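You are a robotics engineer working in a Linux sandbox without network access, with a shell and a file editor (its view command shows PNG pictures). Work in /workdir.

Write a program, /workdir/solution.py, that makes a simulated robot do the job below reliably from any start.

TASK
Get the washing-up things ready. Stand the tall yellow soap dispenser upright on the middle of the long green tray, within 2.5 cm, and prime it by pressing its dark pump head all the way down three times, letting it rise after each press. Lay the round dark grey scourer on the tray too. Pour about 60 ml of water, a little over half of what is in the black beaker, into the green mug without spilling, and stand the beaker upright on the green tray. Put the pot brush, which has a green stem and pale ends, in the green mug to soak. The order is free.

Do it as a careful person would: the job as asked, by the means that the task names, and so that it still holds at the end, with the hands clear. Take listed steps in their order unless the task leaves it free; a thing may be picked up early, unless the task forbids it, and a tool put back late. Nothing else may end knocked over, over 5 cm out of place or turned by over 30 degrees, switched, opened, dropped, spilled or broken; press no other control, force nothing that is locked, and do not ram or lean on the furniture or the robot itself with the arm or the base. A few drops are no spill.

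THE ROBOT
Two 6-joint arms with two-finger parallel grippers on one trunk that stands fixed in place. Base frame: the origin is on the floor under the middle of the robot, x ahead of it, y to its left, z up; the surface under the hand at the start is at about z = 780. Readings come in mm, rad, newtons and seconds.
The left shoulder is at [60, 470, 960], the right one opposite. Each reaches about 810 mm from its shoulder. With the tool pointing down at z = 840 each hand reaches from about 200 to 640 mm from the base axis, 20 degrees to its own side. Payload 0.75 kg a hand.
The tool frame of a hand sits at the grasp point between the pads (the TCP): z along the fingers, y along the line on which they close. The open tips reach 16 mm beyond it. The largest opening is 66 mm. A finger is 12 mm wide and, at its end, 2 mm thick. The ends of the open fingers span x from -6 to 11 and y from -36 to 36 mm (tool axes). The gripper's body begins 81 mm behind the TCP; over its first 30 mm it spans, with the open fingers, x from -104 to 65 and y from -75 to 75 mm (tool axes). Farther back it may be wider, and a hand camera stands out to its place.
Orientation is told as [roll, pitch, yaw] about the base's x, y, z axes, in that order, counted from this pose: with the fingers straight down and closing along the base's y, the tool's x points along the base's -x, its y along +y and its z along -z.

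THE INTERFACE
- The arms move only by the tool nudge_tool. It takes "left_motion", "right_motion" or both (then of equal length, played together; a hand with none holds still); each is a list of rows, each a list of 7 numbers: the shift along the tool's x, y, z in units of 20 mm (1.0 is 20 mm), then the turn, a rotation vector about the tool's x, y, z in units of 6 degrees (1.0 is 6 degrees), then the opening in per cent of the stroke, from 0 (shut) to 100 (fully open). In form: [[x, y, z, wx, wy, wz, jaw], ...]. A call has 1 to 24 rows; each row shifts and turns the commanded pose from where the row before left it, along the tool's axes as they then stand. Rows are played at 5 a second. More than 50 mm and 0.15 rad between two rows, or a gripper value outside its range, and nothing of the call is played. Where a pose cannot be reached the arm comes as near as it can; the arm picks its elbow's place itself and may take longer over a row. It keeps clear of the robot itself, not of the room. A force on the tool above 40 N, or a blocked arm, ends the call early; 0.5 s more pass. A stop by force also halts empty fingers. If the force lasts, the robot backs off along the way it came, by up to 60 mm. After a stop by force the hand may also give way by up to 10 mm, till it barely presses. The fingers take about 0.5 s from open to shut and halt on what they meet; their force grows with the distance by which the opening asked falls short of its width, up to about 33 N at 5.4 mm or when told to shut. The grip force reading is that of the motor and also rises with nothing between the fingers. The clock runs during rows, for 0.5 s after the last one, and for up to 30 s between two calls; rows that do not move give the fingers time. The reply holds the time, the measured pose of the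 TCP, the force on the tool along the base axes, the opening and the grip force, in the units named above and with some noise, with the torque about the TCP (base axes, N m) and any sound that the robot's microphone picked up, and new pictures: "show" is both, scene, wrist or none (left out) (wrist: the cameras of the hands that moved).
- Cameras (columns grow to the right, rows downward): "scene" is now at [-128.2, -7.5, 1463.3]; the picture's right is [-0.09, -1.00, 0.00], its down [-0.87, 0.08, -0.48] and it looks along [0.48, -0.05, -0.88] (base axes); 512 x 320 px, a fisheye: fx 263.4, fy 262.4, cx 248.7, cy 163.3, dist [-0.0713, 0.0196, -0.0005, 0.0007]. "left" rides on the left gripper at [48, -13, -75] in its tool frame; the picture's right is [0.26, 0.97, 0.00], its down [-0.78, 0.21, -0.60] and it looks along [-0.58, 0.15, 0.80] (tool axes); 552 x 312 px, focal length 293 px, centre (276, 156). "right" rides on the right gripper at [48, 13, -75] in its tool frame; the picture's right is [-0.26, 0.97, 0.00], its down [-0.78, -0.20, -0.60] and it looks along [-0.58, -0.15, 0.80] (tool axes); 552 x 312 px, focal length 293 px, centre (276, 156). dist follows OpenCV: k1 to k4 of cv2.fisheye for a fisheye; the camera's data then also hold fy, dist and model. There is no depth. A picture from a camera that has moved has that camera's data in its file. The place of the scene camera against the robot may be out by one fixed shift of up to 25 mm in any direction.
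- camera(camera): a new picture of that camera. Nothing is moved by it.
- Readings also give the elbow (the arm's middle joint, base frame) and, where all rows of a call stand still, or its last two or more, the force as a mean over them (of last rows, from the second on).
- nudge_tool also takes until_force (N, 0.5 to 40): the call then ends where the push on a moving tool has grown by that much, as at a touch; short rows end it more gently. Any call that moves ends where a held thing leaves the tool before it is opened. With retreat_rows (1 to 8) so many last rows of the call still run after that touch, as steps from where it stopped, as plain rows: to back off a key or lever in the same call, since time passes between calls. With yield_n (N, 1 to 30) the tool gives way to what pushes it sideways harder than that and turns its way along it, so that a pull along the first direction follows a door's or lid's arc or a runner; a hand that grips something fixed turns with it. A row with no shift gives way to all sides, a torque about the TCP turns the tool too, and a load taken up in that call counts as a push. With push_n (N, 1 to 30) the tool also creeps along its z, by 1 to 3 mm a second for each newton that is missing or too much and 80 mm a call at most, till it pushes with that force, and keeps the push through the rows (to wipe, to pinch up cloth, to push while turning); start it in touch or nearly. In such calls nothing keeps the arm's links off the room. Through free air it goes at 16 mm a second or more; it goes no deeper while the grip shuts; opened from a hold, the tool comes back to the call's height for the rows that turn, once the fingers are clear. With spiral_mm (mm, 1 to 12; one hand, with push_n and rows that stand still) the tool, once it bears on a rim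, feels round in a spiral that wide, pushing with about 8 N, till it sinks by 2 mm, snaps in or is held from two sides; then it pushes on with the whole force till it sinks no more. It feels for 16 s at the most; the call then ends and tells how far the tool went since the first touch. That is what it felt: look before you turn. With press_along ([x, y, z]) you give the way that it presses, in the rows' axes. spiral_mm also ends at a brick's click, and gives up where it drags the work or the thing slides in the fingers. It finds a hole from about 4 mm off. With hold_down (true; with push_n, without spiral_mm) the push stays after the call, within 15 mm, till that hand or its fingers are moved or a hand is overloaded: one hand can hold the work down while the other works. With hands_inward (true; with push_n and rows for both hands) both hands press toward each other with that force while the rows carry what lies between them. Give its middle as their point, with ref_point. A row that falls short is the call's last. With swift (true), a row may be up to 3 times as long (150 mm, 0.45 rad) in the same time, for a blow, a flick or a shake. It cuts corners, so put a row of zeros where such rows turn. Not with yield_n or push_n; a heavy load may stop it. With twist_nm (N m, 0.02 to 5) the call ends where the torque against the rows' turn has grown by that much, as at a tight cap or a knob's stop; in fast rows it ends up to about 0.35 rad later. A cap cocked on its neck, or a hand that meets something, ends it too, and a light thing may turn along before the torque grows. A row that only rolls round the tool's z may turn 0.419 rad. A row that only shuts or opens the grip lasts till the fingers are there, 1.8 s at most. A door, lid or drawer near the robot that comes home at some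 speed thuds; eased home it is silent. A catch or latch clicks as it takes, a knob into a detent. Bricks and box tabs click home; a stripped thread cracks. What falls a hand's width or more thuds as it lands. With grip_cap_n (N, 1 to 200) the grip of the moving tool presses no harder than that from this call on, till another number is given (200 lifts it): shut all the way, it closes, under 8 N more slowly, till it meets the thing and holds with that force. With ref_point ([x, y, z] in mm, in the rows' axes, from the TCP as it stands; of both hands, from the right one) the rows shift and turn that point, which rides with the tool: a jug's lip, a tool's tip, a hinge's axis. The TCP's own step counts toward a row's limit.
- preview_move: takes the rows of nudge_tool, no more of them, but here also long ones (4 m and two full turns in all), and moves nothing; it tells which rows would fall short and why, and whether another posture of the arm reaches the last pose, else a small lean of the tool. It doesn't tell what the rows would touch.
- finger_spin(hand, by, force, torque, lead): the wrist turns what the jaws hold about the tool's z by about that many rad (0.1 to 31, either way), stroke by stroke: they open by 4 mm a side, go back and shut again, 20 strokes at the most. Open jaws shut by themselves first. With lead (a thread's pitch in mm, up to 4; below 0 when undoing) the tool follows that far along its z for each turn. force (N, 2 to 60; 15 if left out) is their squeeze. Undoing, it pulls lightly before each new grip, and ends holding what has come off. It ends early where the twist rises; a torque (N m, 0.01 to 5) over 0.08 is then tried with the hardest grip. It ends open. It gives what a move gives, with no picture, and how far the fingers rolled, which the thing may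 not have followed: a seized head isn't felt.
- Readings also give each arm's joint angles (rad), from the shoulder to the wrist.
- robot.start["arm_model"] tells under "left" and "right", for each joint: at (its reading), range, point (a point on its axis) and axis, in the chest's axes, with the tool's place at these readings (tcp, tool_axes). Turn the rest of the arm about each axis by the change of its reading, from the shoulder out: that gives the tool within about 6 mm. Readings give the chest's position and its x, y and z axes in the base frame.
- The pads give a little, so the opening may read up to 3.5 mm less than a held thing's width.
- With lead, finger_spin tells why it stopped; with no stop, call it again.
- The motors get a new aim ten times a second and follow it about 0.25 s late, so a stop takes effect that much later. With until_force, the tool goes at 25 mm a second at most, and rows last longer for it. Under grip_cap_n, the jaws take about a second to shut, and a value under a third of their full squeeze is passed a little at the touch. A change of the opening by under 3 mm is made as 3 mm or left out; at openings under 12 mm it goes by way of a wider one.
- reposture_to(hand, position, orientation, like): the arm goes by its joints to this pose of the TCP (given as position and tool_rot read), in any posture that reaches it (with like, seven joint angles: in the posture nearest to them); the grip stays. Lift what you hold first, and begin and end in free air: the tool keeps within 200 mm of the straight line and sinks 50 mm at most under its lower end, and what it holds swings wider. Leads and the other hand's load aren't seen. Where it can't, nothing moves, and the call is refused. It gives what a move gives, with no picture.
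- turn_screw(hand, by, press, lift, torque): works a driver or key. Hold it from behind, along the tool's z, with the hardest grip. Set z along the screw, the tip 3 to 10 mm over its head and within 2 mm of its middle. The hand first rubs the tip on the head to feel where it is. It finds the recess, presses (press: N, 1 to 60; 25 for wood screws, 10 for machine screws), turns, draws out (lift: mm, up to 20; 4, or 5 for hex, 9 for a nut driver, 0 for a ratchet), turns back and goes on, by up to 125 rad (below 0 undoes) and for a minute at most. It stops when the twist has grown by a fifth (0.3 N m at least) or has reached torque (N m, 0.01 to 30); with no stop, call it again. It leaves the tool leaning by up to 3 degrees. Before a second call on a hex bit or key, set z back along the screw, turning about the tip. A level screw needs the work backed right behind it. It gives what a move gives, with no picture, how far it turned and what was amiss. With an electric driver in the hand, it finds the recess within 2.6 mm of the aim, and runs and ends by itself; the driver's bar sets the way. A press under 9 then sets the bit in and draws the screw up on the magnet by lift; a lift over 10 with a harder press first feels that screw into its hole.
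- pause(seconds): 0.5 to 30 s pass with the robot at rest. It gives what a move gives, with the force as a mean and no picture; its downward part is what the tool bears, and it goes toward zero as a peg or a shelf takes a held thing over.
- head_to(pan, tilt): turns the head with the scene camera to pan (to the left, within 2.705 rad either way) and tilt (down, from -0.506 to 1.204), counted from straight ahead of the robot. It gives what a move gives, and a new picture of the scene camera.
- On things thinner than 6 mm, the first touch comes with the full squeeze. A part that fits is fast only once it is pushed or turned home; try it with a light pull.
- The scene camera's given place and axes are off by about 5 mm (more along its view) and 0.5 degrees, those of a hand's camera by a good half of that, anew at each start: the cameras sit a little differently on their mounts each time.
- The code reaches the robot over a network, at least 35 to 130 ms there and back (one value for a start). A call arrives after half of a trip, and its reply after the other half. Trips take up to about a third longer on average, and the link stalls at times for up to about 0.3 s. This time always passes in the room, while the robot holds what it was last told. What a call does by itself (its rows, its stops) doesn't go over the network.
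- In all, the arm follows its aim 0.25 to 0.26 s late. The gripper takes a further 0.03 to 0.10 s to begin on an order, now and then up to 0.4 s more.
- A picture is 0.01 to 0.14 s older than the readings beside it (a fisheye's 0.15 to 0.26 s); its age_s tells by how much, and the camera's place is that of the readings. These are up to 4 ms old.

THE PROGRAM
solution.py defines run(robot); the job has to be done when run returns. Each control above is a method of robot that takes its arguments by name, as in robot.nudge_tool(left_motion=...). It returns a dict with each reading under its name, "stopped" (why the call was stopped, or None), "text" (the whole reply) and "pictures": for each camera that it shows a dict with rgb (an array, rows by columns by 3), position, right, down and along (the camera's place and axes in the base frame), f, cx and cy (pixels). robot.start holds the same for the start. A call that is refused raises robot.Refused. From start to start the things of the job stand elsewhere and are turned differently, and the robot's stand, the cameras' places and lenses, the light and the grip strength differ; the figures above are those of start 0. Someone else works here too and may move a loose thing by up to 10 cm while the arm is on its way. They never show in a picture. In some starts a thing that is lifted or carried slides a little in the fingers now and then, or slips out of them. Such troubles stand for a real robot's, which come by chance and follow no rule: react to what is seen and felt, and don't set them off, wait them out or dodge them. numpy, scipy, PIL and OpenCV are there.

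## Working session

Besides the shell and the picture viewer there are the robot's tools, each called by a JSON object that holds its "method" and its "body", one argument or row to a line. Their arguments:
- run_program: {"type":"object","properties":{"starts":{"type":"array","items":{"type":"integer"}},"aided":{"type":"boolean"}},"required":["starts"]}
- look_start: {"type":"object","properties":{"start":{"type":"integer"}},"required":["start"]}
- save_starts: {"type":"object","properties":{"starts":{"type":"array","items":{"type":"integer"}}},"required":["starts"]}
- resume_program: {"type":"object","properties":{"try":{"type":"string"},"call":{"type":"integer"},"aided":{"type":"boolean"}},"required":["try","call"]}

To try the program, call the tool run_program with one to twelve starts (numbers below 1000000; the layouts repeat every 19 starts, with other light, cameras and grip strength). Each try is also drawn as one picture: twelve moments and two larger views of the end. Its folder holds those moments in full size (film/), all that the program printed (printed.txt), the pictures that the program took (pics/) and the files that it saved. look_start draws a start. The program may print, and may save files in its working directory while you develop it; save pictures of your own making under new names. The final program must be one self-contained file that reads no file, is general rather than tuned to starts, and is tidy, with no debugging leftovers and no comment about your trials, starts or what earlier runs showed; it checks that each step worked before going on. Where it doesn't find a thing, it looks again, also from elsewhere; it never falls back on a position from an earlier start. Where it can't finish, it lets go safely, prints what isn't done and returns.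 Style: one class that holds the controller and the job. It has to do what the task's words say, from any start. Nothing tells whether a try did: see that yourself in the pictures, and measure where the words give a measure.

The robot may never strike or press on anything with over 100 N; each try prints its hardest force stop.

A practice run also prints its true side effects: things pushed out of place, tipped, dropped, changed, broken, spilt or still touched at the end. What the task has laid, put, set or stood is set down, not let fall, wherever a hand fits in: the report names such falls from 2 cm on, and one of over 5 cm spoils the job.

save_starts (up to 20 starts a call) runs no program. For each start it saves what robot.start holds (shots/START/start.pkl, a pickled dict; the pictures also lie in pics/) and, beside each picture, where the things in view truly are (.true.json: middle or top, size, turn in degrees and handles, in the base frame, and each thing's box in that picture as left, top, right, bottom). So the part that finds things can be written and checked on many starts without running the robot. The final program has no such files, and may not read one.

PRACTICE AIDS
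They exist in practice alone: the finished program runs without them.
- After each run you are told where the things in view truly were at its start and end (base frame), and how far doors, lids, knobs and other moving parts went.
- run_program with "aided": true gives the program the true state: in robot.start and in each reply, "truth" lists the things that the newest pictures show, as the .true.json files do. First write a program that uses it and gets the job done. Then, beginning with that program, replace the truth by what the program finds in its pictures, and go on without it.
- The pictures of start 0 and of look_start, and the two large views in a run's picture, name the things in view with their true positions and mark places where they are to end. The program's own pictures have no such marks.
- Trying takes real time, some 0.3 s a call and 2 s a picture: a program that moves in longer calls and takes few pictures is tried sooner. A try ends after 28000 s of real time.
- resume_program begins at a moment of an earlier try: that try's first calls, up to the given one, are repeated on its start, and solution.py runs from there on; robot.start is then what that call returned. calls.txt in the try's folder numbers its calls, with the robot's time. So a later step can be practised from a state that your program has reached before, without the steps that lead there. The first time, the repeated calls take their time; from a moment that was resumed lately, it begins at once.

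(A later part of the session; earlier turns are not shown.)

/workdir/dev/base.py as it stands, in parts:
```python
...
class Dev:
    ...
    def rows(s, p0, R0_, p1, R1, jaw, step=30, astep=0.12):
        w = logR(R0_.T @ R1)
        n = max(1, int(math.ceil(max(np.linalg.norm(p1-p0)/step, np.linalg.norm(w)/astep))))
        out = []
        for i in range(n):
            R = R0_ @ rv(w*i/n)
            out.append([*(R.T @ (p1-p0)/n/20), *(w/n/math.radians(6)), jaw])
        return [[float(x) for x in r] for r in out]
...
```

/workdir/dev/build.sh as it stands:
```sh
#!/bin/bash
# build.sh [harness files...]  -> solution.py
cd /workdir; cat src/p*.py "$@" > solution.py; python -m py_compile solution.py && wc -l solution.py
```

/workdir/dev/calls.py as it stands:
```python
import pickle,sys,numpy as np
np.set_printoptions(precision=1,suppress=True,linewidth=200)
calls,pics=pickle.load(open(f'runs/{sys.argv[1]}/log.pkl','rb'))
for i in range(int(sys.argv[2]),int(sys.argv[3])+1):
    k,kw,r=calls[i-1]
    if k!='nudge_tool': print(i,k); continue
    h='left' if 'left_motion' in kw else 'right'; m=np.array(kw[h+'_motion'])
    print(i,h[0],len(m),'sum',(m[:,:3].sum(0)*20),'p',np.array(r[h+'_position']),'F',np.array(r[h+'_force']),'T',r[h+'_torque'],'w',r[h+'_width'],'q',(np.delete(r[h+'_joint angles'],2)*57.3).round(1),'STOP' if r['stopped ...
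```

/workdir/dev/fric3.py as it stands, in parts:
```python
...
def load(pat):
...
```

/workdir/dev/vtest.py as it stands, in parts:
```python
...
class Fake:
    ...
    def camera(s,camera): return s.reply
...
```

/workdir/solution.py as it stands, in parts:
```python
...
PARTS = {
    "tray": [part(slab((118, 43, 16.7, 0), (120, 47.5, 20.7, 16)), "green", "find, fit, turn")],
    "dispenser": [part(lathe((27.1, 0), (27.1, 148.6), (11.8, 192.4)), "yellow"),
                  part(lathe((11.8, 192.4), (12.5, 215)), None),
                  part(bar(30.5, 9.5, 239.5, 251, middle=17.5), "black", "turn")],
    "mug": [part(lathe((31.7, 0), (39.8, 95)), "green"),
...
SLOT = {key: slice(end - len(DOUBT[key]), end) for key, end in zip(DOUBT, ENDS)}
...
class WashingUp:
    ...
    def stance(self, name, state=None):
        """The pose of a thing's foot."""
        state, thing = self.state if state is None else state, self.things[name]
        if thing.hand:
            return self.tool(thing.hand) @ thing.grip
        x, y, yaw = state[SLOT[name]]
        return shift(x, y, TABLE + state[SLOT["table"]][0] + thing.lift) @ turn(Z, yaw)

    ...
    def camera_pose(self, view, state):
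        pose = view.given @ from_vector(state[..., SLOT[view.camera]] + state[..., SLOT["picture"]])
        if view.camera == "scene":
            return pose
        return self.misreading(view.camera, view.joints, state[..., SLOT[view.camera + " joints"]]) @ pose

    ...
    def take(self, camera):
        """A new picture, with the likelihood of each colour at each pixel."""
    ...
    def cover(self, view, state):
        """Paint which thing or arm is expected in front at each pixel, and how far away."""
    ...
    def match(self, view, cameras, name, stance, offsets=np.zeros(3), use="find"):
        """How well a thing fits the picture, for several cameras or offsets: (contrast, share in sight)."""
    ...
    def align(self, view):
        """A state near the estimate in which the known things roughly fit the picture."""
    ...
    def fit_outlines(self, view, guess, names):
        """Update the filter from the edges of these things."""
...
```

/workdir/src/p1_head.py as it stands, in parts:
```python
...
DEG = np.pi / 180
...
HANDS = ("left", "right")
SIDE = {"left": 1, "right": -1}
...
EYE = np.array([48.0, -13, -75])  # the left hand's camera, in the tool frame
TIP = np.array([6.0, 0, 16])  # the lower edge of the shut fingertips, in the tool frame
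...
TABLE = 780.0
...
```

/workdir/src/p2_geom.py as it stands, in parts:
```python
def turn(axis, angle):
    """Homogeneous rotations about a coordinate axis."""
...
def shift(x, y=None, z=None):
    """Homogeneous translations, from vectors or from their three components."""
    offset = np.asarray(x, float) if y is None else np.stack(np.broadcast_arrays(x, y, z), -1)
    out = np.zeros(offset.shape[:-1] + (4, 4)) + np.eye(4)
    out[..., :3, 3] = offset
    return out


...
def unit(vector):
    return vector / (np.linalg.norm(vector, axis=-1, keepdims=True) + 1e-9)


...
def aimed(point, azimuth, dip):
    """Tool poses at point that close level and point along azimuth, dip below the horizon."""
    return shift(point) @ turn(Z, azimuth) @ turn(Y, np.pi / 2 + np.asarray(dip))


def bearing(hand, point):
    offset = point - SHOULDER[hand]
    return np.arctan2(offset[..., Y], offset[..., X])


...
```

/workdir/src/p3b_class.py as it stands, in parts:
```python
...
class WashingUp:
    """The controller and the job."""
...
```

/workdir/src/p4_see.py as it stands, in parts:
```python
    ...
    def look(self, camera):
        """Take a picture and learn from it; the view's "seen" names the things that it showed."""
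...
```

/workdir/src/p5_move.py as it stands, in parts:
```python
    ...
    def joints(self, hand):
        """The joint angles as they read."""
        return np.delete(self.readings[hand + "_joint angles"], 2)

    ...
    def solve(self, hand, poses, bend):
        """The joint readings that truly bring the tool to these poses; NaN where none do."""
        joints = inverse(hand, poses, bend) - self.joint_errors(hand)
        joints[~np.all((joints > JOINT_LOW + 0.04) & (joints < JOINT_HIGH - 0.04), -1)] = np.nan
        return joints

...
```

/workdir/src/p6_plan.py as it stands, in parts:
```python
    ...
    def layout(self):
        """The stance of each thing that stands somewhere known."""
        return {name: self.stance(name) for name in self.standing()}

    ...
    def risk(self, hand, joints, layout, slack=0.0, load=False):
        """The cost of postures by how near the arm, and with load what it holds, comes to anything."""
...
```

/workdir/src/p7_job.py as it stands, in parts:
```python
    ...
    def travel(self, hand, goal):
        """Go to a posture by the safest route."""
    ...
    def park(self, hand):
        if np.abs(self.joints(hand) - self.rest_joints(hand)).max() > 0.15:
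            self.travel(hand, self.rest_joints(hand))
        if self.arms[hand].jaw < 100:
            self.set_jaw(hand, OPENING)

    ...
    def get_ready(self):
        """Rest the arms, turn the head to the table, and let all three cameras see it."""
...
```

```bash
cd /workdir && python dev/calls.py 018_start6 171 212 | cut -c1-175 | grep -v camera; for r in 017_start0 018_start1 018_start3; do grep -A14 "PICK_UP dispenser" runs/$r/log.txt | grep -E "PUT_DOWN" ; done
```

```text
171 l 14 sum [ -29.6   47.3 -138.7] p [ 536.   129.5 1045.5] F [ 3.1 -3.2  2.1] T [0.18, 0.24, 0.43] w 21.7 q [ 23.6  21.7 102.5 -54.4 -48.4  38.9] 
173 l 3 sum [14.7  0.2 -0.6] p [ 535.2  131.5 1030.1] F [-3.7  0.2  1.3] T [0.07, 0.11, 0.27] w 21.7 q [ 23.2  22.6 103.1 -55.9 -48.6  39.1] 
174 l 2 sum [-3.1  2.1  2.9] p [ 536.9  131.8 1027.9] F [-16.4   7.8  -2.3] T [-0.33, -0.15, -0.23] w 21.7 q [ 23.2  22.9 103.  -55.5 -48.4  39.3] 
175 l 3 sum [19.3 -3.5  0.1] p [ 538.6  130.2 1013.9] F [ 2.8 -0.5  2.8] T [0.42, 0.14, 0.2] w 21.7 q [ 23.4  24.8 103.3 -53.6 -49.5  36.8] 
176 l 1 sum [1.8 1.5 1.2] p [ 538.9  130.  1010. ] F [-3.2  1.8  2.6] T [0.44, 0.16, 0.22] w 21.7 q [ 23.4  25.3 103.3 -53.2 -49.7  36.6] 
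177 l 1 sum [ 3.9 -0.2  0.1] p [ 538.9  130.  1007.9] F [1.5 0.  2.3] T [0.46, 0.14, 0.21] w 21.7 q [ 23.4  25.6 103.3 -52.8 -50.1  36. ] 
178 l 1 sum [ 3.9 -0.2  0.1] p [ 539.5  129.7 1004.1] F [ 2.5 -1.   2.3] T [0.38, 0.18, 0.14] w 21.7 q [ 23.4  26.2 103.3 -52.3 -50.5  35.4] 
179 l 1 sum [ 3.9 -0.2  0.1] p [ 539.7  129.7 1000.9] F [ 3.1 -1.7  2.3] T [0.45, 0.17, 0.16] w 21.7 q [ 23.4  26.6 103.5 -51.8 -50.9  34.7] 
180 l 1 sum [ 3.9 -0.2  0.1] p [539.8 129.1 995.8] F [-0.4  1.   1.9] T [0.43, 0.19, 0.19] w 21.7 q [ 23.5  27.2 103.5 -51.4 -51.1  34.3] 
181 l 1 sum [ 3.9 -0.2  0.1] p [539.5 129.3 993.7] F [ 3.4 -1.4  3. ] T [0.39, 0.19, 0.18] w 21.7 q [ 23.5  27.6 103.7 -50.5 -51.8  33. ] 
182 l 1 sum [ 3.9 -0.2  0.1] p [539.3 129.3 989.9] F [ 4.  -0.8  2.5] T [0.42, 0.19, 0.17] w 21.7 q [ 23.5  28.1 103.9 -50.1 -52.2  32.4] 
183 l 1 sum [ 3.9 -0.2  0.1] p [539.4 129.2 989.9] F [-1.2  0.5  5. ] T [0.5, 0.2, 0.14] w 21.7 q [ 23.5  28.3 103.9 -49.5 -52.9  31.9] 
184 l 1 sum [ 3.9 -0.1  0.1] p [539.6 129.2 989.9] F [-2.9  1.8  7.1] T [0.45, 0.27, 0.12] w 21.7 q [ 23.5  28.5 103.9 -49.  -53.4  31.5] 
185 l 1 sum [-7.8  0.3 -0.3] p [539.7 129.2 990. ] F [ 1.2  0.4 -0.9] T [-0.32, -0.37, -0.19] w 21.7 q [ 23.5  28.5 103.9 -49.  -53.3  31.4] 
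186 l 3 sum [ 0.  0. -0.] p [539.4 128.6 988.1] F [ 5.7 -1.3 -1.7] T [-0.35, -0.12, -0.13] w 65.5 q [ 23.6  28.5 103.9 -49.4 -52.9  32.3] 
187 l 10 sum [-36.6  -4.4 -66.7] p [ 503.8  182.6 1012.4] F [13.6 -5.9 -6. ] T [0.25, 0.2, 0.29] w 65.5 q [ 18.   19.3 116.4 -51.8 -60.2  30.6] 
188 l 14 sum [-35.2 268.  -73.1] p [ 574.4  415.7 1109.5] F [ 1.  -0.4 -9.7] T [-0.01, -0.28, -0.13] w 65.5 q [  9.6  -1.8 102.3 -26.6  21.3  14.9] 
189 l 14 sum [ 213.3   69.1 -194. ] p [ 292.5  476.6 1184.8] F [  0.5  -0.9 -10.3] T [0.07, -0.36, 0.1] w 65.5 q [ -1.1 -21.8  87.6  -0.6 109.8  -2.8] 
191 l 17 sum [-267.4 -343.7  124.1] p [ 419.    79.2 1099.8] F [-0.3 -0.3  3.5] T [0.33, 0.2, 0.12] w 65.5 q [49.  29.6 40.5 -4.3 95.9  4.2] 
193 l 7 sum [ 32.9 117.3  35.4] p [ 487.   180.3 1068.2] F [-25.   17.4 -14.9] T [-0.13, -0.34, 0.08] w 65.5 q [ 35.   34.3  37.6  -2.2 104.5 -16.3] 
195 l 17 sum [ 20.  122.5 -57.4] p [ 589.7  259.  1105.8] F [3.7 0.3 6.9] T [0.01, 0.29, -0.18] w 65.5 q [ 16.6   9.5  87.1  30.6  30.3 -45. ] 
196 l 16 sum [  68.8 -146.9   18.6] p [507.3 174.5 992.4] F [ 3.2 -1.8  5.6] T [0.22, 0.13, 0.33] w 65.5 q [ 18.6  21.7 114.7 -53.8 -58.2  31.1] 
199 l 6 sum [-0.9  6.  32.4] p [522.9 150.3 987.9] F [-13.9   7.1   2.1] T [-0.28, -0.15, -0.19] w 65.5 q [ 21.2  25.2 109.  -53.  -55.1  32.1] 
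200 l 2 sum [0.  1.  1.2] p [524.4 149.5 986.8] F [-12.3   6.6   2.3] T [-0.15, -0.17, -0.33] w 65.5 q [ 21.3  25.3 108.8 -52.8 -54.5  32.3] 
201 l 7 sum [-1.7  2.1 32.2] p [541.2 121.9 987.3] F [-14.1   8.4   3.6] T [-0.12, -0.22, -0.35] w 65.5 q [ 23.9  29.1 102.  -51.9 -51.5  33.3] 
202 l 3 sum [0. 0. 0.] p [541.7 121.6 987.4] F [-12.9   7.1   2.7] T [-0.28, -0.02, -0.22] w 22.0 q [ 23.9  29.1 101.9 -51.8 -51.4  33.5] 
203 l 7 sum [-75.1   2.7  -5.2] p [ 540.3  122.  1027.2] F [ -0.9   2.2 -15. ] T [-0.39, -0.09, -0.21] w 22.0 q [ 24.   24.1 100.8 -56.5 -47.2  40. ] 
204 l 15 sum [ 14.2 -45.9 156.4] p [ 578.   -32.8 1027.7] F [-18.8  17.   -2.4] T [-0.32, -0.08, -0.24] w 22.0 q [ 39.1  42.7  66.9 -50.3 -24.3  42.4] 
206 l 2 sum [-46.4   2.   -8.2] p [ 579.1  -32.2 1029.2] F [ 19.  -15.8 -15.8] T [-0.12, -0.01, 0.01] w 22.0 q [ 39.1  42.8  66.7 -49.5 -24.1  42.4] 
207 l 2 sum [-3.3 -1.1 -2.4] p [ 578.1  -32.6 1029.6] F [ 3.8 -3.2  0.8] T [0.06, -0.05, 0.01] w 22.0 q [ 39.1  42.7  66.9 -49.2 -24.6  41.9] STOP
208 l 3 sum [-53.9   0.8 -10.4] p [ 577.3  -32.4 1028.3] F [ 25.7 -25.  -18.2] T [0.16, 0.15, 0.33] w 22.0 q [ 39.   42.7  66.9 -51.1 -24.8  44. ] 
209 l 2 sum [-6.1  1.3 -1.3] p [ 577.6  -32.1 1027.1] F [ 5.5 -6.2 -2.2] T [0.16, -0.01, 0.11] w 22.0 q [ 39.   42.7  67.  -51.2 -24.7  44. ] 
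210 l 19 sum [  19.4   41.5 -160.4] p [ 571.6  -28.6 1002.2] F [-8.2  6.8  0.8] T [0.22, -0.04, 0.23] w 22.0 q [ 39.   42.3  69.3 -57.2 -22.9  50. ] STOP
211 l 23 sum [ -23.1   52.  -166.5] p [ 571.   -24.4 1001.9] F [-14.3  13.   -0.6] T [-0.26, 0.05, -0.26] w 22.0 q [ 38.8  41.7  70.7 -55.7 -23.3  48.9] STOP
212 l 20 sum [ -29.3   46.4 -166.7] p [ 570.2  -23.9 1002.2] F [-4.6  5.8 -0.2] T [-0.18, 0.04, -0.32] w 22.0 q [ 38.7  41.6  70.9 -55.7 -23.7  48.5] STOP
 58 PUT_DOWN left
 70 PUT_DOWN left
 74 PUT_DOWN left
```

```bash
cd /workdir
awk '$1>=128 && $1<=222' runs/018_start3/log.txt | cut -c1-165 | grep -v "look scene"
```

```text
128  glide r 1 at [ 458.  -91. 1028.] miss [-2.1  0.6 -2.2] q [43. 35. 46. -0. 89.  3.] w 65.9
129 look right tra 0.88/0.6 dis 0.75/1.0 bea 0.52/0.6  | 
130  glide r 1 at [ 399. -215.  951.] miss [-0.8 -0.5 -0.8] q [36. 14. 94.  1. 69.  2.] w 65.9
131 look right tra 0.69/0.5 dis 0.53/0.5 sco 0.96/1.0  | 
131 PICK_UP scourer right cost 0.8 dip 32
133  glide r 2 at [ 479. -246.  835.] miss [8.3 0.2 2.1] q [  8.  33. 110. -98. -57.  43.] w 65.9
135 look right tra!0.08/0.5 dis!0.06/1.0 mug!0.00/0.3 bea!0.26/0.2 sco!0.17/0.9  | 
136  glide r 3 at [ 473. -219.  814.] miss [-1.5  0.  -1.5] q [ 11.  37. 109. -95. -55.  42.] w 65.9
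137  glide r 1 at [ 474. -219.  814.] miss [-0.7  0.1 -1.3] q [ 11.  37. 109. -95. -55.  42.] w 65.9
138  glide r 1 at [ 475. -218.  817.] miss [0.3 0.3 1.7] q [ 11.  37. 108. -95. -55.  42.] w 65.9
139  glide r 1 at [ 477. -219.  817.] miss [1.6 0.1 1.9] q [ 12.  36. 108. -94. -55.  42.] w 65.9
140  glide r 3 at [ 477. -193.  798.] miss [-2.  -1.4 -0.1] q [ 15.  40. 106. -91. -53.  41.] w 65.9
141  jaw r 0 0.0
142  jaw r 66.0 65.9
143  glide r 6 at [ 472. -248.  832.] miss [ 0.4 -1.1 -0.6] q [  7.  33. 111. -98. -58.  43.] w 66.0
143 SETBACK in pick_up the scourer is not between the fingers
143 SETBACK in bring the scourer is not between the fingers
145  glide r 2 at [ 291. -470. 1182.] miss [ 1.1 -0.   2.1] q [ -1. -19.  87.   1. 111.  -0.] w 66.0
145 TAKE_STOCK
146 BRING scourer right cost 0.8 dip 32
147  glide r 1 at [ 462.  -91. 1031.] miss [ 1.2 -0.3  0.7] q [43. 36. 44.  0. 89.  3.] w 66.0
148 look right tra 0.87/0.6 dis 0.74/1.0 bea 0.48/0.5  | 
149  glide r 1 at [ 407. -170.  952.] miss [-1.   0.5  0.4] q [40. 20. 85.  1. 72.  1.] w 66.0
150 look right tra 0.77/0.7 dis 0.58/0.6 bea 0.56/0.4 sco 0.91/1.0  | 
150 PICK_UP scourer right cost 0.8 dip 32
151  glide r 2 at [ 481. -199.  833.] miss [-0.5 -0.8  0.1] q [  13.   36.  103.   80.   53. -132.] w 66.0
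153 look right tra!0.02/0.6 dis 0.52/0.7 mug!-0.00/0.4 bea!0.10/0.2 sco!-0.27/0.8  | 
154  glide r 4 at [ 480. -170.  814.] miss [-4.1  0.4 -0.9] q [  17.   41.  102.   83.   51. -132.] w 66.0
155  glide r 1 at [ 483. -170.  815.] miss [-0.9  0.4 -0.3] q [  17.   41.  101.   83.   50. -132.] w 66.0
156  glide r 3 at [ 496. -150.  810.] miss [10.4 -6.8 12. ] q [  19.   43.   97.   85.   49. -131.] w 66.0
157  glide r 2 at [ 496. -148.  810.] miss [10.7 -4.8 11.7] q [  19.   44.   97.   86.   49. -132.] w 65.8
158  glide r 2 at [ 496. -148.  810.] miss [10.7 -4.8 11.7] q [  19.   44.   97.   87.   49. -132.] w 65.8
159   STOP stopped in row 5 (right hand): the force on the tool passed its limit at 42 N (the readings are from after the stop); the commanded pose is now the measur
159  glide r 2 at [ 496. -148.  810.] miss [10.7 -4.9 12. ] q [  19.   43.   97.   87.   49. -132.] w 65.7
159 SETBACK in pick_up the right hand is held up
159 SETBACK in bring the right hand is held up
161  glide r 2 at [ 298. -470. 1172.] miss [ 8.1  0.3 -8.4] q [ -0. -18.  88.   0. 110.  -1.] w 66.0
161 TAKE_STOCK
162 BRING scourer right cost 0.9 dip 32
163  glide r 1 at [ 451.  -76. 1028.] miss [-10.4  15.1  -2. ] q [45. 36. 44. -1. 88.  3.] w 66.0
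164 look right tra 0.84/0.7 dis 0.74/1.0 bea 0.51/0.6  | 
165  glide r 1 at [ 409. -172.  952.] miss [ 1.1 -0.8 -0.1] q [40. 20. 84.  0. 72.  3.] w 66.0
166 look right tra 0.75/0.7 dis 0.53/0.5 bea 0.55/0.4 sco 0.93/1.0  | 
166 PICK_UP scourer right cost 0.9 dip 32
167  glide r 2 at [ 483. -199.  833.] miss [ 0.6 -1.1  0.7] q [  13.   37.  103.   80.   53. -132.] w 66.0
169 look right tra!0.02/0.5 dis 0.50/0.6 mug!-0.00/0.3 bea!0.17/0.3 sco!-0.16/0.9  | 
170  glide r 3 at [ 478. -161.  815.] miss [-6.3  9.4 -0.2] q [  18.   41.  101.   83.   50. -132.] w 66.0
171  glide r 1 at [ 487. -172.  815.] miss [ 2.4 -2.1  0.3] q [  17.   41.  100.   83.   50. -131.] w 66.0
172  glide r 1 at [ 484. -168.  815.] miss [-0.2  1.9 -0. ] q [  17.   41.  100.   83.   50. -131.] w 66.0
173  glide r 1 at [ 484. -171.  813.] miss [-0.6 -1.  -1.7] q [  17.   41.  101.   83.   50. -131.] w 66.0
174  glide r 3 at [ 495. -150.  810.] miss [ 8.3 -7.  11.5] q [  19.   43.   97.   85.   49. -131.] w 65.9
175  glide r 2 at [ 495. -147.  809.] miss [ 8.9 -3.7 11.4] q [  19.   43.   97.   86.   48. -132.] w 65.9
176  glide r 2 at [ 495. -146.  809.] miss [ 9.  -3.3 11.3] q [  20.   43.   97.   87.   48. -132.] w 65.9
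177  glide r 2 at [ 495. -146.  809.] miss [ 9.  -3.2 11.3] q [  20.   43.   97.   87.   48. -132.] w 65.9
177 SETBACK in pick_up the right hand is held up
177 SETBACK in bring the right hand is held up
179  glide r 2 at [ 293. -474. 1173.] miss [ 2.7 -3.5 -7.1] q [ -0. -19.  89.  -1. 110.  -1.] w 66.0
179 TAKE_STOCK
180 BRING scourer right cost 0.9 dip 32
181  glide r 1 at [ 443.  -73. 1000.] miss [-18.9  17.7 -29.6] q [46. 38. 47. -1. 88.  4.] w 66.0
182 look right tra 0.82/0.7 dis 0.72/1.0 bea 0.59/0.6  | 
183  glide r 1 at [ 384. -164.  957.] miss [-1.9  2.3  5.3] q [43. 18. 88.  0. 71.  3.] w 66.0
184 look right tra 0.75/0.8 dis 0.50/0.5 mug!0.03/0.2 bea 0.46/0.3 sco 0.90/1.0  | 
184 PICK_UP scourer right cost 0.9 dip 40
186  glide r 1 at [ 471. -184.  826.] miss [ -2.2  -1.  -14.5] q [  17.   40.   93. -119.  -63.   60.] w 66.0
188 look right mug!0.06/0.2 sco!0.10/1.0  | 
189  glide r 3 at [ 463. -146.  820.] miss [-5.  12.   0.6] q [  21.   41.   92. -117.  -60.   59.] w 66.0
190  glide r 2 at [ 470. -162.  821.] miss [ 1.4 -3.5  1.3] q [  19.   41.   92. -117.  -61.   59.] w 66.0
191  glide r 1 at [ 465. -155.  821.] miss [-3.3  3.3  1.6] q [  20.   41.   92. -117.  -60.   59.] w 66.0
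192  glide r 1 at [ 471. -160.  817.] miss [ 3.  -2.  -2.5] q [  19.   42.   92. -117.  -60.   59.] w 66.0
193  glide r 3 at [ 467. -135.  805.] miss [ 3.1 -1.3  5.8] q [  23.   44.   90. -115.  -58.   58.] w 65.5
194  glide r 1 at [ 467. -135.  805.] miss [ 3.4 -1.   5.7] q [  23.   44.   90. -114.  -58.   58.] w 65.3
195  glide r 1 at [ 467. -135.  804.] miss [ 3.6 -0.9  5.5] q [  23.   44.   90. -114.  -58.   58.] w 65.0
196  glide r 1 at [ 467. -135.  804.] miss [ 3.6 -0.9  5.2] q [  23.   44.   90. -114.  -58.   58.] w 64.9
197  jaw r 0 0.0
198   STOP stopped in row 1 (right hand): the force on the tool passed its limit at 44 N (the readings are from after the stop); the commanded pose is now the measur
198  jaw r 66.0 20.5
199  glide r 6 at [ 468. -183.  837.] miss [-4.4  0.5 -3.3] q [  17.   38.   94. -120.  -64.   61.] w 65.6
199 SETBACK in pick_up the scourer is not between the fingers
199 SETBACK in bring the scourer is not between the fingers
201  glide r 1 at [ 286. -471. 1178.] miss [-3.6 -0.7 -2.4] q [ -1. -20.  89.   1. 111.  -0.] w 65.6
201 TAKE_STOCK
202 BRING scourer right cost 0.9 dip 40
203  glide r 1 at [ 458.  -81. 1016.] miss [ -3.7   9.3 -14.4] q [44. 38. 44. -1. 88.  3.] w 65.6
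204 look right tra 0.84/0.6 dis 0.75/1.0 bea 0.49/0.6  | 
205  glide r 1 at [ 370. -139.  952.] miss [ 0.5 -0.1  0.4] q [47. 19. 86. -0. 72.  2.] w 65.6
206 look right tra 0.74/0.8 dis 0.48/0.4 mug!0.02/0.2 bea 0.39/0.3 sco 0.91/1.0  | 
206 PICK_UP scourer right cost 0.9 dip 40
208  glide r 1 at [ 453. -150.  837.] miss [-3.5 -0.2 -3.4] q [  21.   39.   92. -119.  -63.   60.] w 65.6
210 look right tra!0.00/0.2 mug!-0.02/0.4 sco!0.10/1.0  | 
211  glide r 3 at [ 452. -126.  818.] miss [ 1.5 -0.6 -1.1] q [  24.   43.   90. -117.  -61.   61.] w 65.6
212  glide r 1 at [ 453. -123.  823.] miss [2.9 2.  3.1] q [  24.   42.   90. -117.  -60.   60.] w 65.6
213  glide r 1 at [ 448. -125.  821.] miss [-2.2  0.7  1.1] q [  24.   42.   90. -117.  -61.   60.] w 65.6
214  glide r 1 at [ 447. -126.  818.] miss [-3.4 -0.2 -1.7] q [  24.   42.   90. -118.  -61.   61.] w 65.6
215  glide r 3 at [ 452. -107.  806.] miss [ 7.8 -5.3  6.8] q [  26.   45.   88. -116.  -58.   60.] w 65.2
216  glide r 1 at [ 453. -104.  805.] miss [ 8.4 -2.3  6.5] q [  26.   45.   88. -115.  -58.   60.] w 65.3
217  glide r 1 at [ 453. -104.  805.] miss [ 8.1 -2.   6.4] q [  26.   45.   88. -115.  -58.   59.] w 65.9
218  glide r 1 at [ 452. -104.  805.] miss [ 7.9 -2.1  6.2] q [  26.   45.   88. -115.  -58.   59.] w 66.0
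219  jaw r 0 0.0
220   STOP stopped in row 1 (right hand): the force on the tool passed its limit at 46 N (the readings are from after the stop); the commanded pose is now the measur
220  jaw r 66.0 19.5
221  glide r 6 at [ 445. -149.  833.] miss [-11.9   1.4  -8.1] q [  22.   40.   92. -121.  -65.   62.] w 65.9
221 SETBACK in pick_up the scourer is not between the fingers
221 SETBACK in bring the scourer is not between the fingers
222   STOP None ['right hand out of reach, approached as far as the arm can']
222  glide r 1 at [ 667. -324. 1091.] miss [376.6 146.3 -89.3] q [ 14.  17.  90. -90.  -1.  53.] w 65.9
```

View /workdir/runs/018_start3/film.png

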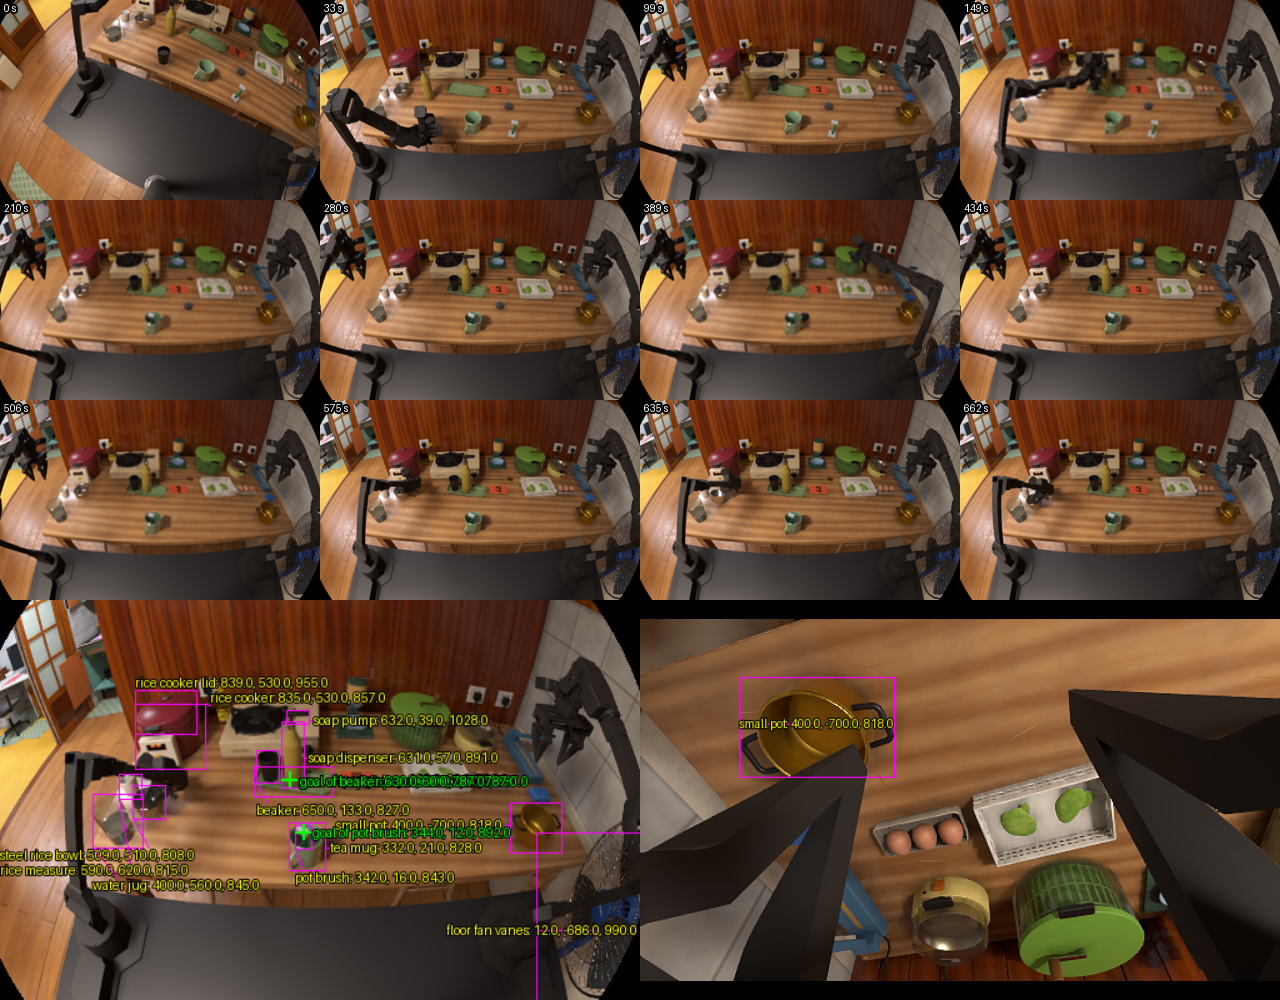

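```bash
cd /workdir && cat dev/mont.py; cd runs/018_start3/ov; python ../../../dev/mont.py 2 1 131_right.jpg 135_right.jpg 153_right.jpg 188_right.jpg 134_scene.jpg 146_scene.jpg; ls /workdir/m0.png m0.png 2>/dev/null; awk '$1>=133 && $1<=147' ../log.txt | grep "look scene"
```

```text
import sys,cv2,numpy as np
def mont(files,out,cols=3,s=1.0,gamma=1.0):
    ims=[]
    for f in files:
        im=cv2.imread(f) if isinstance(f,str) else f.copy()
        im=(255*(im/255.)**gamma).astype(np.uint8)
        c=np.zeros((320,552,3),np.uint8); c[:im.shape[0],:im.shape[1]]=im[:320,:552]
        c=cv2.resize(c,None,fx=s,fy=s,interpolation=cv2.INTER_CUBIC if s>1 else cv2.INTER_AREA)
        if isinstance(f,str): cv2.putText(c,f.split('/')[-1][:-4],(4,14),0,0.5,(255,255,0),1)
        ims.append(c)
    while len(ims)%cols: ims.append(ims[0]*0)
    cv2.imwrite(out,np.vstack([np.hstack(ims[i:i+cols]) for i in range(0,len(ims),cols)]))
if __name__=='__main__':
    mont(sys.argv[3:],'/workdir/m0.png',int(sys.argv[1]),float(sys.argv[2]))
/workdir/m0.png
134 look scene tra 0.94/0.6 dis 0.76/1.0 mug 0.67/0.8 bea 0.51/0.8 bru 0.60/0.6 sco 0.96/0.9  | 
146 look scene tra 0.94/0.6 dis 0.75/1.0 mug 0.67/0.8 bea 0.46/0.8 bru 0.59/0.6 sco 0.92/1.0  |  MOVED ['scourer [ 6.5 49.2 -0. ]']
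```

View /workdir/m0.png

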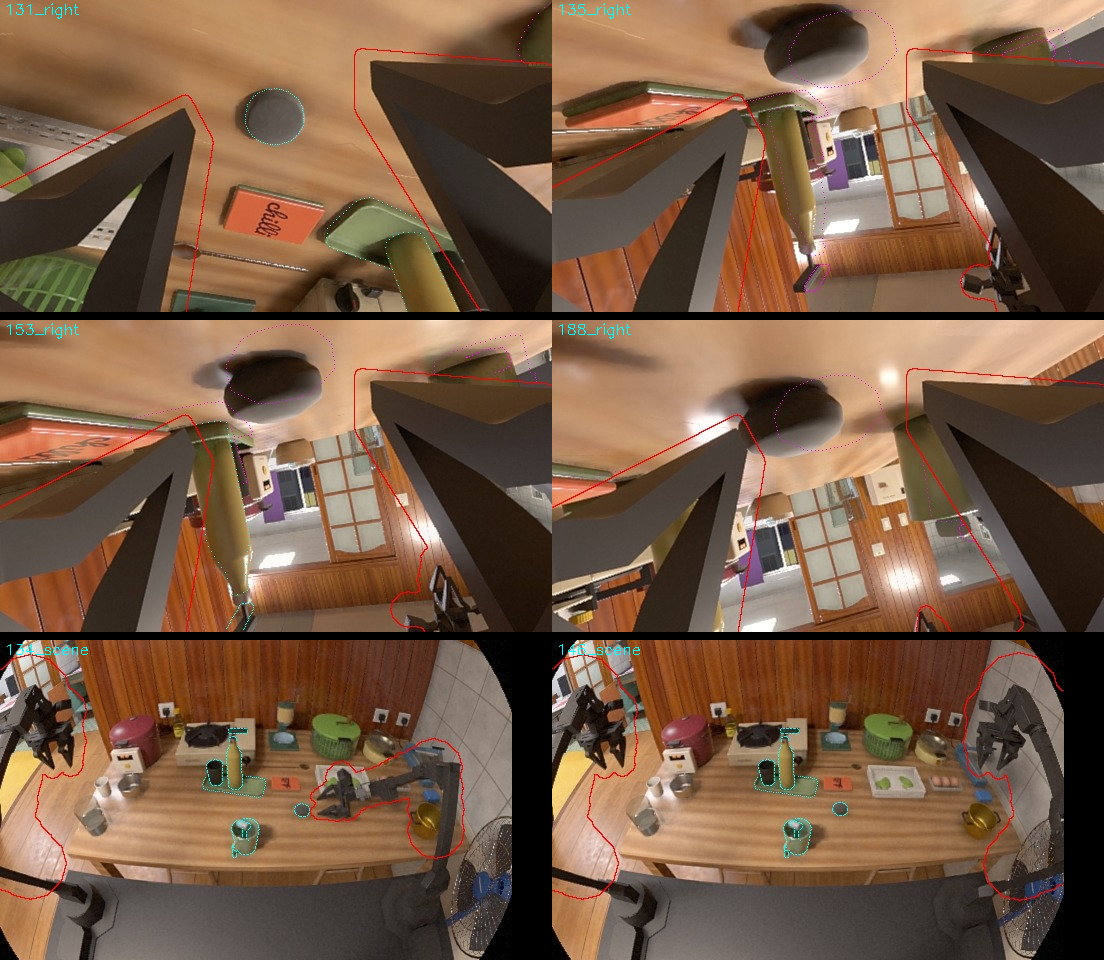

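```bash
cd /workdir
cat > dev/hpost.py <<'E'


# ---- posture dataset
import pickle
def run(robot):
    w=WashingUp(robot); w.get_ready(); w.look('scene'); rng=np.random.default_rng(int(w.readings['t']*100)); out=[]
    for hand in HANDS:
        eye=EYE*[1,SIDE[hand],1]; ray=unit([0,0,TIP[Z]]-eye); n=4000
        pt=np.array([470,30*SIDE[hand],TABLE+40])
        az=bearing(hand,pt)+rng.uniform(-95,95,n)*DEG; dip=rng.uniform(10,100,n)*DEG; roll=rng.uniform(-35,35,n)*DEG
        poses=aimed(pt,az,dip)@turn(Z,roll)@shift(-eye-rng.uniform(330,520,n)[:,None]*(ray+[.1,0,0]))
        Q=np.vstack([w.solve(hand,poses,b) for b in(1,-1)]); Q=Q[~np.isnan(Q).any(1)]
        Q=Q[(w.risk(hand,Q,w.layout(),slack=35)<.05)&(Q[:,2]>.85)&(np.abs(Q[:,4])>.3)&(np.abs(Q[:,[3,5]]).max(1)<2.7)]
        ch=[0]
        for _ in range(25):
            ch.append(np.argmax(np.min([np.linalg.norm((Q-Q[c])*[1,1.5,1.5,1,1.5,.5],axis=1) for c in ch],0)))
        Q=list(Q[ch]); print(hand,len(Q))
        while Q:
            i=np.argmin([np.abs(q-w.joints(hand)).sum() for q in Q]); q=Q.pop(i)
            try: w.travel(hand,q)
            except Setback as e: print(e); continue
            r=robot.camera(camera=hand); out.append((hand,r,w.readings,w.arms[hand].sliding.copy()))
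        w.park(hand)
    pickle.dump((out,w.state,w.doubt,w.wood),open('post.pkl','wb'))
E
dev/build.sh dev/hpost.py
```

```text
1397 solution.py
```

{"method": "run_program", "body": {
  "starts": [3,6,9],
  "aided": true
}}

```text
start 3: the program ran to its end; ended at 216 s after 128 calls; force stops 0; side effects: none; picture: runs/019_start3/film.png
truly, at the start (base frame, mm): soap dispenser middle [565.0, 284.0, 887.0], turned 19.0 degrees; sponge tray middle [630.0, 60.0, 788.0], turned 79.0 degrees; soap pump middle [571.0, 268.0, 1024.0], slid to -0.0 (shut 0.0, open 14.0); steel scourer middle [490.0, -185.0, 793.0], turned -165.0 degrees; beaker middle [348.0, 230.0, 823.0], turned -21.0 degrees; tea mug middle [334.0, 21.0, 828.0], turned 146.0 degrees; pot brush middle [304.0, -181.0, 839.0], turned -110.0 degrees; floor fan vanes middle [12.0, -686.0, 990.0], turned to 0.0 degrees (shut 0.0, open 180.0); small pot middle [400.0, -700.0, 818.0], turned -90.0 degrees
truly, at the end (base frame, mm): soap dispenser middle [565.0, 284.0, 887.0], turned 19.0 degrees; sponge tray middle [630.0, 60.0, 788.0], turned 79.0 degrees; soap pump middle [571.0, 268.0, 1024.0], slid to -0.0 (shut 0.0, open 14.0); steel scourer middle [490.0, -185.0, 793.0], turned -165.0 degrees; beaker middle [348.0, 230.0, 823.0], turned -21.0 degrees; tea mug middle [334.0, 21.0, 828.0], turned 146.0 degrees; pot brush middle [304.0, -181.0, 839.0], turned -110.0 degrees; water jug middle [400.0, 560.0, 845.0], turned -90.0 degrees; floor fan vanes middle [13.0, -685.0, 990.0], turned to -0.9 degrees (shut 0.0, open 180.0); small pot middle [400.0, -700.0, 818.0], turned -90.0 degrees
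truly, parts that move: soap pump slides from 0 (shut) to 14 (open) mm: -0 at the start, -0 to -0 on the way, -0 at the end; floor fan vanes turns from 0 (shut) to 180 (open) degrees: 0 at the start, -0.9 to 0 on the way, -0.9 at the end; cartridge lock lever slides from 0 (shut) to 28 (open) mm: 27.7 at the start, 27.7 to 27.7 on the way, 27.7 at the end; table stove knob turns from 0 (shut) to 150 (open) degrees: 0 at the start, 0 to 0 on the way, 0 at the end; rice cooker cook key slides from 0 (shut) to 2 (open) mm: -0 at the start, -0 to -0 on the way, -0 at the end; rice cooker lid turns from 0 (shut) to 100 (open) degrees: -0 at the start, -0 to -0 on the way, -0 at the end; sesame mill crank turns from 0 (shut) to 360 (open) degrees: -0 at the start, -0 to -0 on the way, -0 at the end; salad spinner lid turns from 0 (shut) to 100 (open) degrees: -0 at the start, -0 to -0 on the way, -0 at the end
left 26
the left arm is held up
the left arm is held up
the left arm is held up
right 26
the right arm is held up
the right arm is held up
the right arm is held up
the right arm is held up
the right arm is held up

start 6: the program ran to its end; ended at 240 s after 132 calls; force stops 0; side effects: none; picture: runs/019_start6/film.png
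truly, at the start (base frame, mm): soap dispenser middle [538.0, 203.0, 887.0], turned 102.0 degrees; sponge tray middle [604.0, -16.0, 788.0], turned -122.0 degrees; soap pump middle [555.0, 207.0, 1024.0], slid to -0.0 (shut 0.0, open 14.0); steel scourer middle [515.0, -206.0, 793.0], turned -158.0 degrees; beaker middle [305.0, 133.0, 823.0], turned -55.0 degrees; tea mug middle [415.0, 42.0, 828.0], turned -74.0 degrees; pot brush middle [403.0, -257.0, 839.0], turned 153.0 degrees
truly, at the end (base frame, mm): soap dispenser middle [538.0, 203.0, 887.0], turned 102.0 degrees; sponge tray middle [604.0, -16.0, 788.0], turned -122.0 degrees; soap pump middle [555.0, 207.0, 1024.0], slid to -0.0 (shut 0.0, open 14.0); steel scourer middle [515.0, -206.0, 793.0], turned -158.0 degrees; beaker middle [305.0, 133.0, 823.0], turned -55.0 degrees; tea mug middle [415.0, 42.0, 828.0], turned -74.0 degrees; pot brush middle [403.0, -257.0, 839.0], turned 153.0 degrees; water jug middle [400.0, 460.0, 845.0], turned -90.0 degrees
truly, parts that move: soap pump slides from 0 (shut) to 14 (open) mm: -0 at the start, -0 to -0 on the way, -0 at the end; rice cooker lid turns from 0 (shut) to 100 (open) degrees: -0 at the start, -0 to -0 on the way, -0 at the end; cartridge lock lever slides from 0 (shut) to 28 (open) mm: 27.7 at the start, 27.7 to 27.7 on the way, 27.7 at the end; table stove knob turns from 0 (shut) to 150 (open) degrees: 0 at the start, 0 to 0 on the way, 0 at the end; salad spinner lid turns from 0 (shut) to 100 (open) degrees: -0 at the start, -0 to -0 on the way, -0 at the end; sesame mill crank turns from 0 (shut) to 360 (open) degrees: -0 at the start, -0 to -0 on the way, -0 at the end
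left 26
the left arm is held up
the left arm is held up
the left arm is held up
the left arm is held up
right 26
the right arm is held up
the right arm is held up
the right arm is held up

start 9: the program ran to its end; ended at 280 s after 146 calls; force stops 0; side effects: none; picture: runs/019_start9/film.png
truly, at the start (base frame, mm): soap dispenser middle [450.0, 287.0, 887.0], turned -157.0 degrees; sponge tray middle [600.0, 66.0, 788.0], turned 105.0 degrees; soap pump middle [443.0, 303.0, 1024.0], slid to -0.0 (shut 0.0, open 14.0); steel scourer middle [379.0, -231.0, 793.0], turned -148.0 degrees; beaker middle [412.0, 132.0, 823.0], turned 15.0 degrees; tea mug middle [299.0, 84.0, 828.0], turned 81.0 degrees; pot brush middle [352.0, -43.0, 839.0], turned 71.0 degrees; small pot middle [350.0, -750.0, 818.0], turned -90.0 degrees
truly, at the end (base frame, mm): soap dispenser middle [450.0, 287.0, 887.0], turned -157.0 degrees; sponge tray middle [600.0, 66.0, 788.0], turned 105.0 degrees; soap pump middle [443.0, 303.0, 1024.0], slid to -0.0 (shut 0.0, open 14.0); steel scourer middle [379.0, -231.0, 793.0], turned -148.0 degrees; beaker middle [412.0, 132.0, 823.0], turned 15.0 degrees; tea mug middle [299.0, 84.0, 828.0], turned 81.0 degrees; pot brush middle [352.0, -43.0, 839.0], turned 71.0 degrees; water jug middle [350.0, 510.0, 845.0], turned -90.0 degrees
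truly, parts that move: soap pump slides from 0 (shut) to 14 (open) mm: -0 at the start, -0 to -0 on the way, -0 at the end; cartridge lock lever slides from 0 (shut) to 28 (open) mm: 27.7 at the start, 27.7 to 27.7 on the way, 27.7 at the end; table stove knob turns from 0 (shut) to 150 (open) degrees: 0 at the start, 0 to 0 on the way, 0 at the end; rice cooker cook key slides from 0 (shut) to 2 (open) mm: -0 at the start, -0 to -0 on the way, -0 at the end; rice cooker lid turns from 0 (shut) to 100 (open) degrees: -0 at the start, -0 to -0 on the way, -0 at the end; salad spinner lid turns from 0 (shut) to 100 (open) degrees: -0 at the start, -0 to -0 on the way, -0 at the end; sesame mill crank turns from 0 (shut) to 360 (open) degrees: -0 at the start, -0 to -0 on the way, -0 at the end; floor fan vanes turns from 0 (shut) to 180 (open) degrees: 0 at the start, 0 to 0 on the way, 0 at the end
left 26
the left arm is held up
the left arm is held up
the left arm is held up
the left arm is held up
the left arm is held up
the left arm is held up
right 26
the right arm is held up
the right arm is held up
the right arm is held up
the right arm is held up
the right arm is held up
the right arm is held up
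the right arm is held up
the right arm is held up
the right arm is held up
```

```bash
cd /workdir && export OMP_NUM_THREADS=1 OPENBLAS_NUM_THREADS=1 && dev/build.sh >/dev/null && cat > dev/pfit.py <<'E'
import pickle,sys
exec(open('solution.py').read())
np.set_printoptions(precision=1,suppress=True,linewidth=200)
TN={'soap dispenser':'dispenser','sponge tray':'tray','tea mug':'mug','beaker':'beaker','pot brush':'brush','steel scourer':'scourer'}
class R:
    def camera(s,camera): return s.rep
res={}
for run in sys.argv[1:]:
    out,state,doubt,wood=pickle.load(open(f'runs/{run}/post.pkl','rb'))
    T={TN[t['name']]:t for o in out for t in o[1]['truth'] if t['name'] in TN}
    rb=R(); rb.start=out[0][2]; w=WashingUp(rb); w.state=state.copy(); w.wood=wood
    for n in PARTS:
        t=T[n]; y=t['yaw']*DEG+(-np.pi/2 if n=='dispenser' else 0); c=np.array(t['centre'][:2],float)-15*np.array([np.cos(y),np.sin(y)])*(n=='mug')
        if n=='brush': y=state[SLOT[n]][2]
        w.things[n].found=True; w.things[n].votes=np.zeros(36); w.state[SLOT[n]]=*c,y
    print(run,{n:(state-w.state)[SLOT[n]][:2] for n in PARTS},state[SLOT['table']]); w.state[SLOT['table']]=0
    base=w.state.copy(); rows=[]; ims=[]
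    for k,(hand,rep,rd,sl) in enumerate(out):
        rb.rep=rep; w.readings=rd; w.state=base.copy(); w.state[SLOT['picture']]=0
        sd=np.full(len(base),1e-3); sd[SLOT['picture']]=[8,8,8,.04,.04,.04]
        for n in PARTS: sd[SLOT[n]]=[.5,.5,.02] if n!='brush' else [2,2,.2]
        w.doubt=np.diag(sd**2); v=w.take(hand); g=w.align(v); w.cover(v,g); cam=w.camera_pose(v,g)
        sc={n:w.match(v,cam,n,w.stance(n,g)) for n in PARTS}; names=[n for n in PARTS if sc[n][0]>.35 and sc[n][1]>.3]
        if len(names)<3: continue
        w.fit_outlines(v,g,names); g=w.state.copy(); P=w.doubt[SLOT['picture'],SLOT['picture']]
        cam=w.camera_pose(v,g); w.cover(v,g); q=np.mean([w.match(v,cam,n,w.stance(n))[0] for n in names])
        if q<.6: continue
        rows.append(dict(hand=hand,q=v.joints,given=v.given,cam=cam,P=P,sl=sl,k=k,d=g[SLOT['picture']]))
    res[run]=rows; print(len(rows),'of',len(out))
    pickle.dump(rows,open(f'runs/{run}/cams.pkl','wb'))
for r in rows[:60:3]: print(r['hand'][0],(r['q']/DEG).round(),r['d'][:3],r['d'][3:]/DEG,'sd',np.sqrt(np.diag(r['P']))[:3].max().round(1))
E
python dev/pfit.py 019_start9 019_start6 019_start3
```

```text
019_start9 {'tray': array([-8.7,  5. ]), 'dispenser': array([-6.1,  6.1]), 'mug': array([-3.9,  4.3]), 'beaker': array([-7.3,  4.5]), 'brush': array([-6.5,  6.1]), 'scourer': array([-5. ,  1.3])} [-1.]
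24 of 37
019_start6 {'tray': array([-1.4, 10. ]), 'dispenser': array([-2.4,  9.2]), 'mug': array([-1.5,  6.1]), 'beaker': array([-3.7,  7. ]), 'brush': array([-0.4,  7.7]), 'scourer': array([-0.8,  7.5])} [1.1]
37 of 45
019_start3 {'tray': array([-3. , -5.5]), 'dispenser': array([-3.2, -2.6]), 'mug': array([-3. , -4.9]), 'beaker': array([-4.5, -3.6]), 'brush': array([-3.9, -5.9]), 'scourer': array([-2.6, -8.2])} [-2.2]
32 of 44
l [ 61.   8.  61.  -5. 100.  17.] [1.6 1.4 2. ] [0.1 0.4 0.3] sd 1.8
l [ 77.   0. 105. -30.  52.  84.] [0.8 0.8 4.1] [-0.3  0.3  0.3] sd 1.0
l [  -7.  -37.  170. -104.  -60.   84.] [4.3 1.5 5.7] [0.  0.7 0.2] sd 1.9
l [  38.   -2.  115. -153.  -43.  153.] [ 6.6 -0.1  6.1] [-1.3 -0.3  0.2] sd 4.5
l [  88.    5.   83.  153.  -87. -114.] [-0.4  1.   4.5] [-0.6 -0.7 -0.3] sd 1.5
l [ 18. -32. 140.  42.  48. -60.] [5.2 0.8 4.3] [ 0.2 -0.6 -0.7] sd 0.9
l [ -16.   -4.  140.   60.   70. -108.] [5.1 3.  3.8] [-0.2 -0.9  0.2] sd 1.2
r [  81.  -29.  137.  145.  -55. -142.] [-3.3 -3.4 -2.2] [ 1.7 -0.8 -1.1] sd 1.5
r [ 68. -36. 177.  33. -23.   2.] [-4.4  1.  -2.3] [-0.2 -0.2  0.1] sd 1.5
r [  23.  -40.  141. -152.  -52.  118.] [ 3.6 -2.6 -0.6] [2.2 1.2 2. ] sd 1.4
r [ 68.  16.  82. -18.  71.  34.] [ 4.4 -2.9 -0.5] [-0.3  0.6  0.2] sd 1.0
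```

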